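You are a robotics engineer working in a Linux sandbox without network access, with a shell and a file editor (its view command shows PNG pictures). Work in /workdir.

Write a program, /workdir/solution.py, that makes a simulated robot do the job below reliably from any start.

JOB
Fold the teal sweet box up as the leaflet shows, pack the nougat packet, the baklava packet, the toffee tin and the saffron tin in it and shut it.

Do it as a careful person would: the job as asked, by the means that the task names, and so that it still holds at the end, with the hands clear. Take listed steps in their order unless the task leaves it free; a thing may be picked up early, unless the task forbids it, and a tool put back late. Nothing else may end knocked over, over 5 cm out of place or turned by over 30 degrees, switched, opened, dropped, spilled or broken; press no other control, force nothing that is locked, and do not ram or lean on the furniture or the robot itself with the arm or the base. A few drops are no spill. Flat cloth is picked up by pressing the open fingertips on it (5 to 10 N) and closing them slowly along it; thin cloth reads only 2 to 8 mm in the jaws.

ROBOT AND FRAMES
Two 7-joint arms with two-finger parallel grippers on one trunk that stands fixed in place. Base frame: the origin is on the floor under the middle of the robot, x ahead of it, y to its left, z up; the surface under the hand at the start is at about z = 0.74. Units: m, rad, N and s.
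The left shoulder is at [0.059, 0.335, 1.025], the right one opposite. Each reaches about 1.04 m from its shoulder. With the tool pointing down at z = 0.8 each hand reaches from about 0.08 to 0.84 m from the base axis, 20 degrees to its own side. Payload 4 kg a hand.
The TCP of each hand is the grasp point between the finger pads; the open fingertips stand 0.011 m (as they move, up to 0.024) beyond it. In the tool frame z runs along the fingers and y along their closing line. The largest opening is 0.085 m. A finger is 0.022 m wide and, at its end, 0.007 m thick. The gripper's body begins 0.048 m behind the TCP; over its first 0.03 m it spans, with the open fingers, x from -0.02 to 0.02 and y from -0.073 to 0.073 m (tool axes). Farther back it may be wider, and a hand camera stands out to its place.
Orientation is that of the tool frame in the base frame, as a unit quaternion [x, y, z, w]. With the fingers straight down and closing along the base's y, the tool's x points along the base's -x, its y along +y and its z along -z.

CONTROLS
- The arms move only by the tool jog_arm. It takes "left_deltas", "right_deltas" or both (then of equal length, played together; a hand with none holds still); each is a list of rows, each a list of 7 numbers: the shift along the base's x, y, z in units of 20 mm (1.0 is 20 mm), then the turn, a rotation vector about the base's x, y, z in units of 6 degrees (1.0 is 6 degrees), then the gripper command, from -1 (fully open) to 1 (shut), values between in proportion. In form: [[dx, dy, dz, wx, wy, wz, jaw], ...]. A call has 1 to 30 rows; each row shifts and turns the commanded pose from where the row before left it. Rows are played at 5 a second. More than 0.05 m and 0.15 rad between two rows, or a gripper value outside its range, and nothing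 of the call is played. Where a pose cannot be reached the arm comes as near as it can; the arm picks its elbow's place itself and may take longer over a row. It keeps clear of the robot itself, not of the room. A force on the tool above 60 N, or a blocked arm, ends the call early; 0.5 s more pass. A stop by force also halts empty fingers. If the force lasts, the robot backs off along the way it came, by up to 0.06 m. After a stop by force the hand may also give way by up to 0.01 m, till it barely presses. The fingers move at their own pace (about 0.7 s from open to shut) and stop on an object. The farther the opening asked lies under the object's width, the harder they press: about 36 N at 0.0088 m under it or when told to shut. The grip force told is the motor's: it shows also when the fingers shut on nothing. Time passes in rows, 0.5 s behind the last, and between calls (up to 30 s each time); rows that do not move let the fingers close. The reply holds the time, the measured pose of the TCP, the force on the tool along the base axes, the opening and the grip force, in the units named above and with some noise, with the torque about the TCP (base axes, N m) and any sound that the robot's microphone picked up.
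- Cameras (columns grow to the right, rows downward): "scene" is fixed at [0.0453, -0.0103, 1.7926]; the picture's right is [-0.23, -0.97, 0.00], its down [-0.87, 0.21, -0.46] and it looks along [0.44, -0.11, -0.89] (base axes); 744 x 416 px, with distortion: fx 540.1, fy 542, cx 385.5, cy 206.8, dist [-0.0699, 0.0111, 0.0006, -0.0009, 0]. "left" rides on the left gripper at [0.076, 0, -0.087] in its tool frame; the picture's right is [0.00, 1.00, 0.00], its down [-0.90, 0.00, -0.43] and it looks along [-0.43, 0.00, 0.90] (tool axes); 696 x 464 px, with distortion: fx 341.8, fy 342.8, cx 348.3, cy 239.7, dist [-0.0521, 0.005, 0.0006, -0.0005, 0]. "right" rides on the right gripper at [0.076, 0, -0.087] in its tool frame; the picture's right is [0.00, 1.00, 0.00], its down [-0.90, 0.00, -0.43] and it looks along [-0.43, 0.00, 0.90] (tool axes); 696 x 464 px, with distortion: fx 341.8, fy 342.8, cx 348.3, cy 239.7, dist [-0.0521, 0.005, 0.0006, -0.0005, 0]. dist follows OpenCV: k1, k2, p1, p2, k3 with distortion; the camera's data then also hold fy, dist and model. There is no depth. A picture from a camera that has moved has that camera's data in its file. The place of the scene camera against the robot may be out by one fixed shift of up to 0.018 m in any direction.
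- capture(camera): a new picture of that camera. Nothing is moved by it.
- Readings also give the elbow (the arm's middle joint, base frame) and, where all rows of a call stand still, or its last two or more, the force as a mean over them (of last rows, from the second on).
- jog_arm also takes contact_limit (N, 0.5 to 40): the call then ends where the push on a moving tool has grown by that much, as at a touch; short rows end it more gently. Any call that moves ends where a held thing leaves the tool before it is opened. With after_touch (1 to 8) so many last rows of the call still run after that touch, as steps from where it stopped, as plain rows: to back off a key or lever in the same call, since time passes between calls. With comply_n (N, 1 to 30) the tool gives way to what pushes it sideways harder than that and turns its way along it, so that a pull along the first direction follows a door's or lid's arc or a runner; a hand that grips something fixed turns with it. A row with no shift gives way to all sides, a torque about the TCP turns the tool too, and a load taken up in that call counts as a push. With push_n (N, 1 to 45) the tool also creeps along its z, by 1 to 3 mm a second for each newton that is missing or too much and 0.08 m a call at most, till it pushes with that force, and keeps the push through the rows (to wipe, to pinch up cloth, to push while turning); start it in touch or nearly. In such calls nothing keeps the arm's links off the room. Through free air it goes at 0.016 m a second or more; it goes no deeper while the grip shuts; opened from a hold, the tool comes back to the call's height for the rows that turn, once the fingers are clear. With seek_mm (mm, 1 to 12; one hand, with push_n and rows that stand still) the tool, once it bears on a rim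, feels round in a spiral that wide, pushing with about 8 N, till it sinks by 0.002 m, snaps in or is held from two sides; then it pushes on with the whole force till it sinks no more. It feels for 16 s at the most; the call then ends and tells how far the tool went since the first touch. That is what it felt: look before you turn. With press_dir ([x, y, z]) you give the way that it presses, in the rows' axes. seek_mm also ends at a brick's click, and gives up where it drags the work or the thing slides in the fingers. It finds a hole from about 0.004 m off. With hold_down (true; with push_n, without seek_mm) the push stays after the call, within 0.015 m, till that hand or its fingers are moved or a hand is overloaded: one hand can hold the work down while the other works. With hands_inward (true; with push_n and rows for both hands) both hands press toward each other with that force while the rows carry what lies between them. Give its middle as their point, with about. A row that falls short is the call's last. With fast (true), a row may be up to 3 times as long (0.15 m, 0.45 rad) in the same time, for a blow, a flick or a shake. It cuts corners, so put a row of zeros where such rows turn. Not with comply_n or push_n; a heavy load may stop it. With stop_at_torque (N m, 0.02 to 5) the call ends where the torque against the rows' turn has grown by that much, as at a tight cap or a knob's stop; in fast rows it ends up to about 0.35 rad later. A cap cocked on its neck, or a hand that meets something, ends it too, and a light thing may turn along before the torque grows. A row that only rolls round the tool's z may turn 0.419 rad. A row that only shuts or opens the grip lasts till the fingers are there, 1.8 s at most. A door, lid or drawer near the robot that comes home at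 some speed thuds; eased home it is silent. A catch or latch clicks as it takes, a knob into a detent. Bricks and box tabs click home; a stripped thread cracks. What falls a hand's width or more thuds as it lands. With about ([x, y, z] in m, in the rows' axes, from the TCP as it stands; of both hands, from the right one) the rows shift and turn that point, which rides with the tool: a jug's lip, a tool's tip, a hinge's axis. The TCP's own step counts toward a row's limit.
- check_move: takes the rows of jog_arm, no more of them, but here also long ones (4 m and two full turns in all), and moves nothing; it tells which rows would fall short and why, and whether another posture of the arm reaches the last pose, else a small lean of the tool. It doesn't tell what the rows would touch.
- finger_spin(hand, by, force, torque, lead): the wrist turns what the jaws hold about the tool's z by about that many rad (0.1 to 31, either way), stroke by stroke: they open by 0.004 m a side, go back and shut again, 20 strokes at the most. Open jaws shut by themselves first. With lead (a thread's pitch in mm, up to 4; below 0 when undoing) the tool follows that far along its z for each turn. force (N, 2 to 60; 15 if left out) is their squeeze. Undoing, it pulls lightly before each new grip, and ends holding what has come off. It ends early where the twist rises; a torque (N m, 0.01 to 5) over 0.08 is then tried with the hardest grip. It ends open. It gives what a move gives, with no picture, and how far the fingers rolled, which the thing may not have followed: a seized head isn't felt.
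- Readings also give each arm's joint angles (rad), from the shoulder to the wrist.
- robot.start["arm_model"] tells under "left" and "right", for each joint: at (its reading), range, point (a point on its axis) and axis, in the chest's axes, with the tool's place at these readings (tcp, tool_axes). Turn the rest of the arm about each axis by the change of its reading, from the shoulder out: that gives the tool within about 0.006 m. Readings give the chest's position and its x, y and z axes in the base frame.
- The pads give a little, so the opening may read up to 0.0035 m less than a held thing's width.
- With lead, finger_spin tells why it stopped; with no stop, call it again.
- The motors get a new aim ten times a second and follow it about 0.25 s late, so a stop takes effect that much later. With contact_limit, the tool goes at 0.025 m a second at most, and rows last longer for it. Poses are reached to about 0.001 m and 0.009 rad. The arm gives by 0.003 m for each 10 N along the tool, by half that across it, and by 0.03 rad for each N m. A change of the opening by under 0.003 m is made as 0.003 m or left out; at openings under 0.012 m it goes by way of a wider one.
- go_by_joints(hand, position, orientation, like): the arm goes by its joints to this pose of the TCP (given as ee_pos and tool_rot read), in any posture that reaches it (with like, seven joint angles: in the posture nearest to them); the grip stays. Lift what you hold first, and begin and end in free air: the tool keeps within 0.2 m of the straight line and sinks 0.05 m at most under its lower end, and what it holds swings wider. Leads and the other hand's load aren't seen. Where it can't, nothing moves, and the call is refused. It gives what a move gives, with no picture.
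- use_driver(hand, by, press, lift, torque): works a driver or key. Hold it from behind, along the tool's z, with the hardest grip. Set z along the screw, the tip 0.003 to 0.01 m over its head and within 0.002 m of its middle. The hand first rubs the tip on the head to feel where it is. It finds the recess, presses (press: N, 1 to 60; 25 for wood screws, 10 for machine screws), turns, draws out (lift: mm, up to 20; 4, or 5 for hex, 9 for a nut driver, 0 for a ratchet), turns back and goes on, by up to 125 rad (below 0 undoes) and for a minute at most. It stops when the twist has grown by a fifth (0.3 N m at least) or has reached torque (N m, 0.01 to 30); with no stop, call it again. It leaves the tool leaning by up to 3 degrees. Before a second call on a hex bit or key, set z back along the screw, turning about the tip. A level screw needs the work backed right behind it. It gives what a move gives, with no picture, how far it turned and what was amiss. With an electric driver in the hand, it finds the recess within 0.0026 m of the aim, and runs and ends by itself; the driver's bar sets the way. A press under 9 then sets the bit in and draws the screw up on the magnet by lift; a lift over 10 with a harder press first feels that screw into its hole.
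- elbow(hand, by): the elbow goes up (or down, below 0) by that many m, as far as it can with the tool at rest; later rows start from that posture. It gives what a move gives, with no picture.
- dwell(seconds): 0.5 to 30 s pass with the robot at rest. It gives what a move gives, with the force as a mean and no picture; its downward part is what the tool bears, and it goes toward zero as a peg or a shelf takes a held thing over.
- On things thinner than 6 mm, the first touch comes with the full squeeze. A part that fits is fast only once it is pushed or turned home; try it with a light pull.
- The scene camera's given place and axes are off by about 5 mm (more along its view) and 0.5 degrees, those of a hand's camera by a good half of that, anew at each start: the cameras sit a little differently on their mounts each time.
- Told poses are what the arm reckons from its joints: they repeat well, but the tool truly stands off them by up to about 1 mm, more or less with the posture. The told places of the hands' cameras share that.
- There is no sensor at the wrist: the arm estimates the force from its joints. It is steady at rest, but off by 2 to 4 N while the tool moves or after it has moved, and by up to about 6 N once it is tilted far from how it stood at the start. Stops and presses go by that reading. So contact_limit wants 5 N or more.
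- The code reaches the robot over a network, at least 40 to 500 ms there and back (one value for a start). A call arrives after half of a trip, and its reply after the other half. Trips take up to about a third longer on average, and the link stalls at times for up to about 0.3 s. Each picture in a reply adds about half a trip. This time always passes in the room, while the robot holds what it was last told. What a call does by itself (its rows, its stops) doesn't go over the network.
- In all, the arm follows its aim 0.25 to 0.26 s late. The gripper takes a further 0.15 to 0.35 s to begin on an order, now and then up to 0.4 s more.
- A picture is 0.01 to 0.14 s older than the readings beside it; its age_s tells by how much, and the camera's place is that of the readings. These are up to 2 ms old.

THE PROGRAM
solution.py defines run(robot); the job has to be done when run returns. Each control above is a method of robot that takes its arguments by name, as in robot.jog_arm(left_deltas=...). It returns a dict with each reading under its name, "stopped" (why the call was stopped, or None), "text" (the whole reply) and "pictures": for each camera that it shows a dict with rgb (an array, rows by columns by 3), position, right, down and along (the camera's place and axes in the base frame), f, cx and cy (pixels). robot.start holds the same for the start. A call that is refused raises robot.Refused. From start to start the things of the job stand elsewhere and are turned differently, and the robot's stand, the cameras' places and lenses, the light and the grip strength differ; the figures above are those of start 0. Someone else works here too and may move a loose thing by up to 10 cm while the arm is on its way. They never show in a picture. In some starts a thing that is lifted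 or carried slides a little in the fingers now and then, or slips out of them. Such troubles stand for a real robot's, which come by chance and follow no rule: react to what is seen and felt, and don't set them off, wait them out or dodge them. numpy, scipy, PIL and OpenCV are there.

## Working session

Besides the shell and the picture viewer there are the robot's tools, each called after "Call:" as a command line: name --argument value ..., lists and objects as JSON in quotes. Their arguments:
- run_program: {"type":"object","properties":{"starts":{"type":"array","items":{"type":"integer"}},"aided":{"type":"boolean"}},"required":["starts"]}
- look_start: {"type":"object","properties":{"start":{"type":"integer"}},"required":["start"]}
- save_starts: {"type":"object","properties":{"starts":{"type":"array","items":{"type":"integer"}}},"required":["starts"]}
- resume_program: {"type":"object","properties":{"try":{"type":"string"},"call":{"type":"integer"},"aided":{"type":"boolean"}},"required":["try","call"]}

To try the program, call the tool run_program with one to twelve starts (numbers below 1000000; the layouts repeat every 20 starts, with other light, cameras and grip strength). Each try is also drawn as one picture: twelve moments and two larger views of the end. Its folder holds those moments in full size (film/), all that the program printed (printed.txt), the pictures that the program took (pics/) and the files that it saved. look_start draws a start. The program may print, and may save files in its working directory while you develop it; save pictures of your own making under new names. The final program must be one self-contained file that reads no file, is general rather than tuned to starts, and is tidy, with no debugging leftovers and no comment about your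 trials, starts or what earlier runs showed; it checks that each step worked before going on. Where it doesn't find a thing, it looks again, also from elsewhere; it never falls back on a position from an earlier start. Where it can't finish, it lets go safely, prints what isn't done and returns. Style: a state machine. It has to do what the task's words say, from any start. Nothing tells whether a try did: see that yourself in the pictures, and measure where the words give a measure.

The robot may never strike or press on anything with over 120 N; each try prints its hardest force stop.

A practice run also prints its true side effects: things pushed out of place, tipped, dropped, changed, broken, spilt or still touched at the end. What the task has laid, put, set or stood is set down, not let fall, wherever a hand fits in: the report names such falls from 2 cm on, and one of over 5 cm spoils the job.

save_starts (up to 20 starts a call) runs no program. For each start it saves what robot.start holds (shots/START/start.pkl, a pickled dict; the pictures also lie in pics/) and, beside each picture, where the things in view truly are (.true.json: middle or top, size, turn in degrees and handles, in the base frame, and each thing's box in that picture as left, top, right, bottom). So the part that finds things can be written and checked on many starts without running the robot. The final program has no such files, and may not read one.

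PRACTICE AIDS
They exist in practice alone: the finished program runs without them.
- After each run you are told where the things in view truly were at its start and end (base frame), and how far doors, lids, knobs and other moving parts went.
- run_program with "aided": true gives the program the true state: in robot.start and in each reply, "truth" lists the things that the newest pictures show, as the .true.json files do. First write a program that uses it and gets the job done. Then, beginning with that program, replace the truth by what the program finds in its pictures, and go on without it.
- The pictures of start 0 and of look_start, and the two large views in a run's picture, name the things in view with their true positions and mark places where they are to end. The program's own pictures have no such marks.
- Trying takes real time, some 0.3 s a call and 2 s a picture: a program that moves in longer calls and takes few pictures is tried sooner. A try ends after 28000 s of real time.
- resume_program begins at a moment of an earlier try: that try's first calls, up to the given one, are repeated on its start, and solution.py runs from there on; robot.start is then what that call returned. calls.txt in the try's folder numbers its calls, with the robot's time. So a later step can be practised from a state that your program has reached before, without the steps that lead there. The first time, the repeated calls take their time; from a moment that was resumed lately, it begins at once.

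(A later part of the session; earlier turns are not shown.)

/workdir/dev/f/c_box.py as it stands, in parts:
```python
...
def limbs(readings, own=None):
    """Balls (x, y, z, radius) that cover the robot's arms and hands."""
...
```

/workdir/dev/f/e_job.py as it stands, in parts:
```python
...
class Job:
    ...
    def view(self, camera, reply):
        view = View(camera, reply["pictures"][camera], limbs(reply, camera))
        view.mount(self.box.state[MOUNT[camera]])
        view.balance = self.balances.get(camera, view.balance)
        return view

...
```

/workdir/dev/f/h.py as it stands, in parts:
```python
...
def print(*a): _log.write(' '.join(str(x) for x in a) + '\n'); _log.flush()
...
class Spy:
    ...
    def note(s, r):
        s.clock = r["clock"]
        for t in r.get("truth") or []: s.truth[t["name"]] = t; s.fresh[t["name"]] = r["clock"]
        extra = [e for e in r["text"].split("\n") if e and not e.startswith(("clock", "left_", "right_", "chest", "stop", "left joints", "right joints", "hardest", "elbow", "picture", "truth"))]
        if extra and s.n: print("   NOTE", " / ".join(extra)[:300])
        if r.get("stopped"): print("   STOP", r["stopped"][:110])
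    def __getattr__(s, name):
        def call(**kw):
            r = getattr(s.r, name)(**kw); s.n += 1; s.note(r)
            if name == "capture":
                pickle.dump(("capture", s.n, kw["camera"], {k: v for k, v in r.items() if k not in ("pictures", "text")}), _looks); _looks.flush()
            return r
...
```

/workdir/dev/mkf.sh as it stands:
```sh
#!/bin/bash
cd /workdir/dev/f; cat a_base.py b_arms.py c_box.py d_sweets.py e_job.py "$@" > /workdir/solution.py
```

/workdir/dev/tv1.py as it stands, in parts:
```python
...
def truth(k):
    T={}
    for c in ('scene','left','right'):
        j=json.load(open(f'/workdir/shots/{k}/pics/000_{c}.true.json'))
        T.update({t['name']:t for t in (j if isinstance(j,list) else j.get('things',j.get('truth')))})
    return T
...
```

```bash
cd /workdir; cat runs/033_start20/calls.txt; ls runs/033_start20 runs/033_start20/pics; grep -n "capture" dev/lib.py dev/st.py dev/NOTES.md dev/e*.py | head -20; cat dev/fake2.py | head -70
```

```text
1 3.6 s jog_arm
2 3.8 s capture
runs/033_start20:
calls.txt
film
film.png
log.txt
looks.pkl
pics
printed.txt
solution.py

runs/033_start20/pics:
000_left.json
000_left.png
000_right.json
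000_right.png
000_scene.json
000_scene.png
002_scene.json
002_scene.png
dev/lib.py:103:        r = self.robot.capture(camera=c); self.note(r)
"""Dry run with stubbed vision and contact: checks row limits and Python errors."""
import sys, os, importlib.util, numpy as np
src=open('/workdir/dev/fake.py').read(); exec(src[:src.index("os.chdir")])
os.chdir('/workdir/tmp')
for k in sys.argv[1:]:
    sp = importlib.util.spec_from_file_location('sol', '/workdir/solution.py'); m = importlib.util.module_from_spec(sp); sp.loader.exec_module(m)
    f = Fake(int(k)); T={t['name']:t for t in f.start['truth']}
    def follow(self, views, expected):
        t=T['teal sweet box']; self.state[:4]=t['centre'][0]*1000,t['centre'][1]*1000,744,t['yaw']%360-180
        for n,a in expected.items(): self[n]=a
        return True
    m.Box.follow=follow; m.Box.search=lambda *a:None; m.Job.views=lambda s,c=m.CAMERAS:[f.capture(x) for x in c][:0]
    give=m.Arms.give; m.Arms.give=lambda s,h: (lambda p:np.array([np.sign(p[0])*9*(abs(p[0])>100),9*np.sign(p[1]),0]))(s.pose(h))
    m.Job.check_pinch=lambda *a:None; m.Job.holds=lambda *a:True; m.Job.packed=lambda s,sw,v: abs(s.arms.pose('left')[1])<60 or abs(s.arms.pose('right')[1])<60 and sw.name[0] in 'bs' and getattr(sw,'n',0)>=3
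    def find(s,*a): t=T[s.name]; s.place=np.array([t['centre'][0]*1000,t['centre'][1]*1000,t['yaw']]); s.n=getattr(s,'n',0)+1; return True
    m.Sweet.find=find
    land=m.Job.land
    def land2(s,*a):
        s.box.end_calibration(); land(s,*a); a[0].crease[2]+=4
    m.Job.land=land2
    mv=m.Arms.move
    def mv2(s,*a,**k):
        mv(s,*a,**k); s.clicks+=abs(s.gap('left')-13)<0.1
    m.Arms.move=mv2
    m.run(f); print(k, 'ok', f.r['clock'], f.calls)
    if os.path.exists('log.txt'): print(''.join(l for l in open('log.txt') if not l.startswith(' ') or 'File' in l or 'Error' in l or '-v' in os.environ.get('V','')))
```

```bash
cd /workdir; cat runs/033_start20/pics/002_scene.json; cat dev/fake.py
```

```text
{"position": [0.17, 0.078, 1.824], "right": [-0.5909, -0.8068, 0.0], "down": [-0.7689, 0.5631, -0.3028], "along": [0.2443, -0.1789, -0.9531], "f": 481.0, "cx": 385.5, "cy": 206.8, "fy": 482.7, "dist": [-0.0699, 0.0111, 0.0006, -0.0009, 0], "model": "radial", "age_s": 0.036}"""Dry run of solution.py on a contact-free stand-in: checks row limits, counts time."""
import sys, pickle, json, numpy as np, os, importlib.util
from scipy.spatial.transform import Rotation as Rot
class Fake:
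    class Refused(Exception): pass
    def __init__(s, k):
        s.start = pickle.load(open(f'/workdir/shots/{k}/start.pkl', 'rb'))
        tr = {}
        for c in ('scene', 'left', 'right'):
            j = json.load(open(f'/workdir/shots/{k}/pics/000_{c}.true.json'))
            for t in (j if isinstance(j, list) else j.get('things', j.get('truth'))): tr[t['name']] = t
        s.start['truth'] = list(tr.values())
        s.r = dict(s.start); s.r['clock'] = 0.0; s.r['text'] = ''; s.calls = 0
    def jog_arm(s, left_deltas=None, right_deltas=None, **kw):
        r = dict(s.r); n = 0; s.calls += 1
        for h, rows in (('left', left_deltas), ('right', right_deltas)):
            if rows is None: continue
            n = len(rows); assert 1 <= n <= 30
            p = np.array(r[h + '_ee_pos']); q = Rot.from_quat(r[h + '_tool_rot'])
            for w in rows:
                w = np.array(w); assert np.isfinite(w).all(), w
                m = 3 if kw.get('fast') else 1
                m = 2.79 if m == 1 and np.linalg.norm(w[:3]) < 0.01 else m
                assert np.linalg.norm(w[:3]) * .02 <= .05 * m and np.radians(np.linalg.norm(w[3:6]) * 6) <= .15 * m and abs(w[6]) <= 1, w
                p = p + w[:3] * .02; q = Rot.from_rotvec(np.radians(w[3:6] * 6)) * q
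            r[h + '_ee_pos'] = list(p); r[h + '_tool_rot'] = list(q.as_quat()); r[h + '_finger_gap'] = (1 - w[6]) * .0425
        r['clock'] = round(r['clock'] + n * .2 + .65, 1); r['stopped'] = None; s.r = r
        return r
    def go_by_joints(s, hand, position, orientation, like=None):
        s.r = dict(s.r, clock=s.r['clock'] + 4, stopped=None); s.r[hand + '_ee_pos'] = position; s.r[hand + '_tool_rot'] = orientation; return s.r
    def dwell(s, seconds): s.r = dict(s.r, clock=s.r['clock'] + seconds); return s.r
    def elbow(s, hand, by): return s.r
    def capture(s, camera): s.r = dict(s.r, clock=round(s.r['clock'] + .2, 1)); return dict(s.r, pictures=s.start['pictures'])
os.chdir('/workdir/tmp')
for k in sys.argv[1:]:
    sp = importlib.util.spec_from_file_location('sol', '/workdir/solution.py'); m = importlib.util.module_from_spec(sp); sp.loader.exec_module(m)
    f = Fake(int(k)); m.run(f); print(k, 'ok', f.r['clock'], f.calls)
```

```bash
cd /workdir/dev && python3 - <<'E'
import re
p='f/e_job.py'; s=open(p).read()
s=s.replace('limbs(reply, camera))','limbs(self.arms.readings, camera))')
open(p,'w').write(s)
p='f/h.py'; s=open(p).read()
s=s.replace('''        s.clock = r["clock"]
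        for t in r.get("truth") or []: s.truth[t["name"]] = t; s.fresh[t["name"]] = r["clock"]
''','''        s.clock = r.get("clock", getattr(s, "clock", 0))
        if "clock" in r: s.last = r
        elif s.n < 3: print("KEYS", list(r), r["text"][:300])
        for t in r.get("truth") or []: s.truth[t["name"]] = t; s.fresh[t["name"]] = s.clock
''')
s=s.replace('''{k: v for k, v in r.items() if k not in ("pictures", "text")}''','''{k: v for k, v in {**s.last, **r}.items() if k not in ("pictures", "text")}''')
s=s.replace('''if extra and s.n: print''','''if extra and s.n and "clock" in r: print''')
open(p,'w').write(s)
p='fake.py'; s=open(p).read()
s=s.replace("return dict(s.r, pictures=s.start['pictures'])","return dict(text='', pictures=s.start['pictures'])")
open(p,'w').write(s)
E
./mkf.sh h.py; python3 fake2.py 0 | tail -22
```

```text
0 ok 332.0 134
== survey call 0 t0
== near_side call 4 t8
== far_side call 8 t21
== front_ears call 12 t36
== inner_wall call 18 t56
== front_wall call 25 t73
== roll_over call 29 t82
== lock call 42 t104
== back_ears call 53 t123
== near_wing call 63 t146
== far_wing call 67 t162
== flap call 71 t177
== lift_lid call 76 t194
== back_wall call 82 t207
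== pack call 85 t217
== pack call 96 t240
== pack call 107 t262
== pack call 118 t283
== shut call 129 t306
The box is folded, packed and shut.
```

Call:
run_program --starts '[24,27]' --aided true

```text
start 24: the program ran to its end; ended at 332 s after 275 calls; force stops 0; side effects: none; picture: runs/034_start24/film.png
truly, at the start (base frame, m): teal sweet box middle [0.447, 0.043, 0.745], turned 180.0 degrees; nougat packet middle [0.382, 0.39, 0.753], turned -159.0 degrees; teal sweet box inside top [0.447, 0.041, 0.747], turned 180.0 degrees; baklava packet middle [0.491, -0.435, 0.752], turned 58.0 degrees; toffee tin middle [0.503, 0.393, 0.752], turned -148.0 degrees; saffron tin middle [0.401, -0.362, 0.753], turned 63.0 degrees; teal sweet box left lid wing middle [0.557, -0.187, 0.745], turned to 0.0 degrees (shut 90.0, open 0.0); teal sweet box lid middle [0.446, -0.183, 0.745], turned to 0.0 degrees (shut 90.0, open 0.0); teal sweet box lid flap middle [0.446, -0.289, 0.745], turned to 0.0 degrees (shut 90.0, open 0.0); teal sweet box back wall middle [0.447, -0.073, 0.745], turned to -0.0 degrees (shut 90.0, open 0.0); teal sweet box left back ear middle [0.567, -0.073, 0.745], turned to 0.0 degrees (shut 90.0, open 0.0); teal sweet box right lid wing middle [0.335, -0.186, 0.745], turned to 0.0 degrees (shut 90.0, open 0.0); grey work mat middle [0.447, -0.017, 0.742], turned -90.0 degrees; teal sweet box inner wall middle [0.448, 0.213, 0.745], turned to 0.0 degrees (shut 90.0, open 0.0); teal sweet box wall top middle [0.448, 0.186, 0.745], turned to -0.0 degrees (shut 90.0, open 0.0); teal sweet box right back ear middle [0.326, -0.071, 0.745], turned to 0.0 degrees (shut 90.0, open 0.0)
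truly, at the end (base frame, m): teal sweet box middle [0.474, 0.038, 0.745], turned 176.0 degrees; nougat packet middle [0.382, 0.391, 0.753], turned -159.0 degrees; teal sweet box inside top [0.473, 0.037, 0.747], turned 176.0 degrees; baklava packet middle [0.491, -0.436, 0.752], turned 58.0 degrees; toffee tin middle [0.503, 0.393, 0.752], turned -147.0 degrees; saffron tin middle [0.401, -0.362, 0.753], turned 63.0 degrees; teal sweet box lid flap middle [0.451, -0.249, 0.875], turned to 43.8 degrees (shut 90.0, open 0.0); teal sweet box lid middle [0.457, -0.169, 0.813], turned to -0.3 degrees (shut 90.0, open 0.0); teal sweet box left lid wing middle [0.551, -0.17, 0.831], turned to 86.0 degrees (shut 90.0, open 0.0); teal sweet box right lid wing middle [0.365, -0.155, 0.831], turned to 87.4 degrees (shut 90.0, open 0.0); teal sweet box back wall middle [0.465, -0.074, 0.758], turned to 30.4 degrees (shut 90.0, open 0.0); teal sweet box left back ear middle [0.536, -0.056, 0.77], turned to 89.1 degrees (shut 90.0, open 0.0); teal sweet box right back ear middle [0.397, -0.044, 0.77], turned to 89.4 degrees (shut 90.0, open 0.0); teal sweet box right front ear middle [0.413, 0.132, 0.77], turned to 89.6 degrees (shut 90.0, open 0.0); grey work mat middle [0.447, -0.017, 0.742], turned -90.0 degrees; teal sweet box right side middle [0.377, 0.046, 0.77], turned to 89.3 degrees (shut 90.0, open 0.0)
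truly, parts that move: teal sweet box left lid wing turns from 90 (shut) to 0 (open) degrees: 0 at the start, 0 to 86 on the way, 86 at the end; teal sweet box lid turns from 90 (shut) to 0 (open) degrees: 0 at the start, -1.1 to 10.4 on the way, -0.3 at the end; teal sweet box lid flap turns from 90 (shut) to 0 (open) degrees: 0 at the start, 0 to 43.8 on the way, 43.8 at the end; teal sweet box back wall turns from 90 (shut) to 0 (open) degrees: -0 at the start, -0.3 to 30.4 on the way, 30.4 at the end; teal sweet box left back ear turns from 90 (shut) to 0 (open) degrees: 0 at the start, 0 to 172 on the way, 89.1 at the end; teal sweet box right lid wing turns from 90 (shut) to 0 (open) degrees: 0 at the start, 0 to 90 on the way, 87.4 at the end; teal sweet box inner wall turns from 90 (shut) to 0 (open) degrees: 0 at the start, 0 to 121.9 on the way, 87.5 at the end; teal sweet box wall top turns from 90 (shut) to 0 (open) degrees: -0 at the start, -0 to 93.3 on the way, 91.7 at the end

start 27: the program ran to its end; ended at 529 s after 376 calls; force stops 1, the hardest at 67 N; side effects: none; picture: runs/034_start27/film.png
truly, at the start (base frame, m): teal sweet box middle [0.656, 0.044, 0.745], turned 179.0 degrees; nougat packet middle [0.564, 0.391, 0.753], turned -37.0 degrees; teal sweet box inside top [0.656, 0.042, 0.747], turned 179.0 degrees; baklava packet middle [0.486, -0.383, 0.754], turned 114.0 degrees; toffee tin middle [0.724, 0.28, 0.753], turned -132.0 degrees; saffron tin middle [0.571, -0.39, 0.753], turned -74.0 degrees; teal sweet box right lid wing middle [0.543, -0.184, 0.745], turned to 0.0 degrees (shut 90.0, open 0.0); teal sweet box right back ear middle [0.535, -0.07, 0.745], turned to 0.0 degrees (shut 90.0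, open 0.0); teal sweet box right front ear middle [0.537, 0.163, 0.745], turned to -0.0 degrees (shut 90.0, open 0.0); teal sweet box lid middle [0.654, -0.182, 0.745], turned to 0.0 degrees (shut 90.0, open 0.0); teal sweet box lid flap middle [0.653, -0.288, 0.745], turned to 0.0 degrees (shut 90.0, open 0.0); teal sweet box back wall middle [0.655, -0.072, 0.745], turned to -0.0 degrees (shut 90.0, open 0.0); teal sweet box inner wall middle [0.658, 0.214, 0.745], turned to 0.0 degrees (shut 90.0, open 0.0); teal sweet box wall top middle [0.658, 0.187, 0.745], turned to -0.0 degrees (shut 90.0, open 0.0); teal sweet box front wall middle [0.658, 0.16, 0.745], turned to -0.0 degrees (shut 90.0, open 0.0); teal sweet box right side middle [0.536, 0.045, 0.745], turned to 0.0 degrees (shut 90.0, open 0.0)
truly, at the end (base frame, m): teal sweet box middle [0.658, 0.052, 0.745], turned 177.0 degrees; nougat packet middle [0.693, 0.021, 0.757], turned 90.0 degrees; teal sweet box inside top [0.658, 0.05, 0.747], turned 177.0 degrees; baklava packet middle [0.62, 0.021, 0.757], turned 85.0 degrees; toffee tin middle [0.697, 0.093, 0.756], turned -130.0 degrees; saffron tin middle [0.622, 0.089, 0.756], turned -72.0 degrees; teal sweet box lid flap middle [0.644, -0.216, 0.901], turned to 40.2 degrees (shut 90.0, open 0.0); teal sweet box lid middle [0.648, -0.148, 0.825], turned to 12.9 degrees (shut 90.0, open 0.0); teal sweet box right lid wing middle [0.555, -0.133, 0.841], turned to 86.3 degrees (shut 90.0, open 0.0); teal sweet box left lid wing middle [0.751, -0.145, 0.838], turned to 55.0 degrees (shut 90.0, open 0.0); teal sweet box wall top middle [0.663, 0.14, 0.794], turned to 76.3 degrees (shut 90.0, open 0.0); teal sweet box front wall middle [0.663, 0.143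, 0.77], turned to 89.6 degrees (shut 90.0, open 0.0); teal sweet box inner wall middle [0.663, 0.136, 0.771], turned to 102.6 degrees (shut 90.0, open 0.0); teal sweet box left front ear middle [0.731, 0.136, 0.77], turned to 89.9 degrees (shut 90.0, open 0.0); teal sweet box right front ear middle [0.595, 0.144, 0.77], turned to 89.6 degrees (shut 90.0, open 0.0); teal sweet box back wall middle [0.653, -0.061, 0.757], turned to 28.0 degrees (shut 90.0, open 0.0)
truly, parts that move: teal sweet box right lid wing turns from 90 (shut) to 0 (open) degrees: 0 at the start, 0 to 90.1 on the way, 86.3 at the end; teal sweet box right back ear turns from 90 (shut) to 0 (open) degrees: 0 at the start, 0 to 172 on the way, 89.5 at the end; teal sweet box right front ear turns from 90 (shut) to 0 (open) degrees: -0 at the start, -0 to 170.8 on the way, 89.6 at the end; teal sweet box lid turns from 90 (shut) to 0 (open) degrees: 0 at the start, -1 to 43.5 on the way, 12.9 at the end; teal sweet box lid flap turns from 90 (shut) to 0 (open) degrees: 0 at the start, 0 to 43.6 on the way, 40.2 at the end; teal sweet box back wall turns from 90 (shut) to 0 (open) degrees: -0 at the start, -0.1 to 87.7 on the way, 28 at the end; teal sweet box inner wall turns from 90 (shut) to 0 (open) degrees: 0 at the start, 0 to 108 on the way, 102.6 at the end; teal sweet box wall top turns from 90 (shut) to 0 (open) degrees: -0 at the start, -0 to 107.7 on the way, 76.3 at the end
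```

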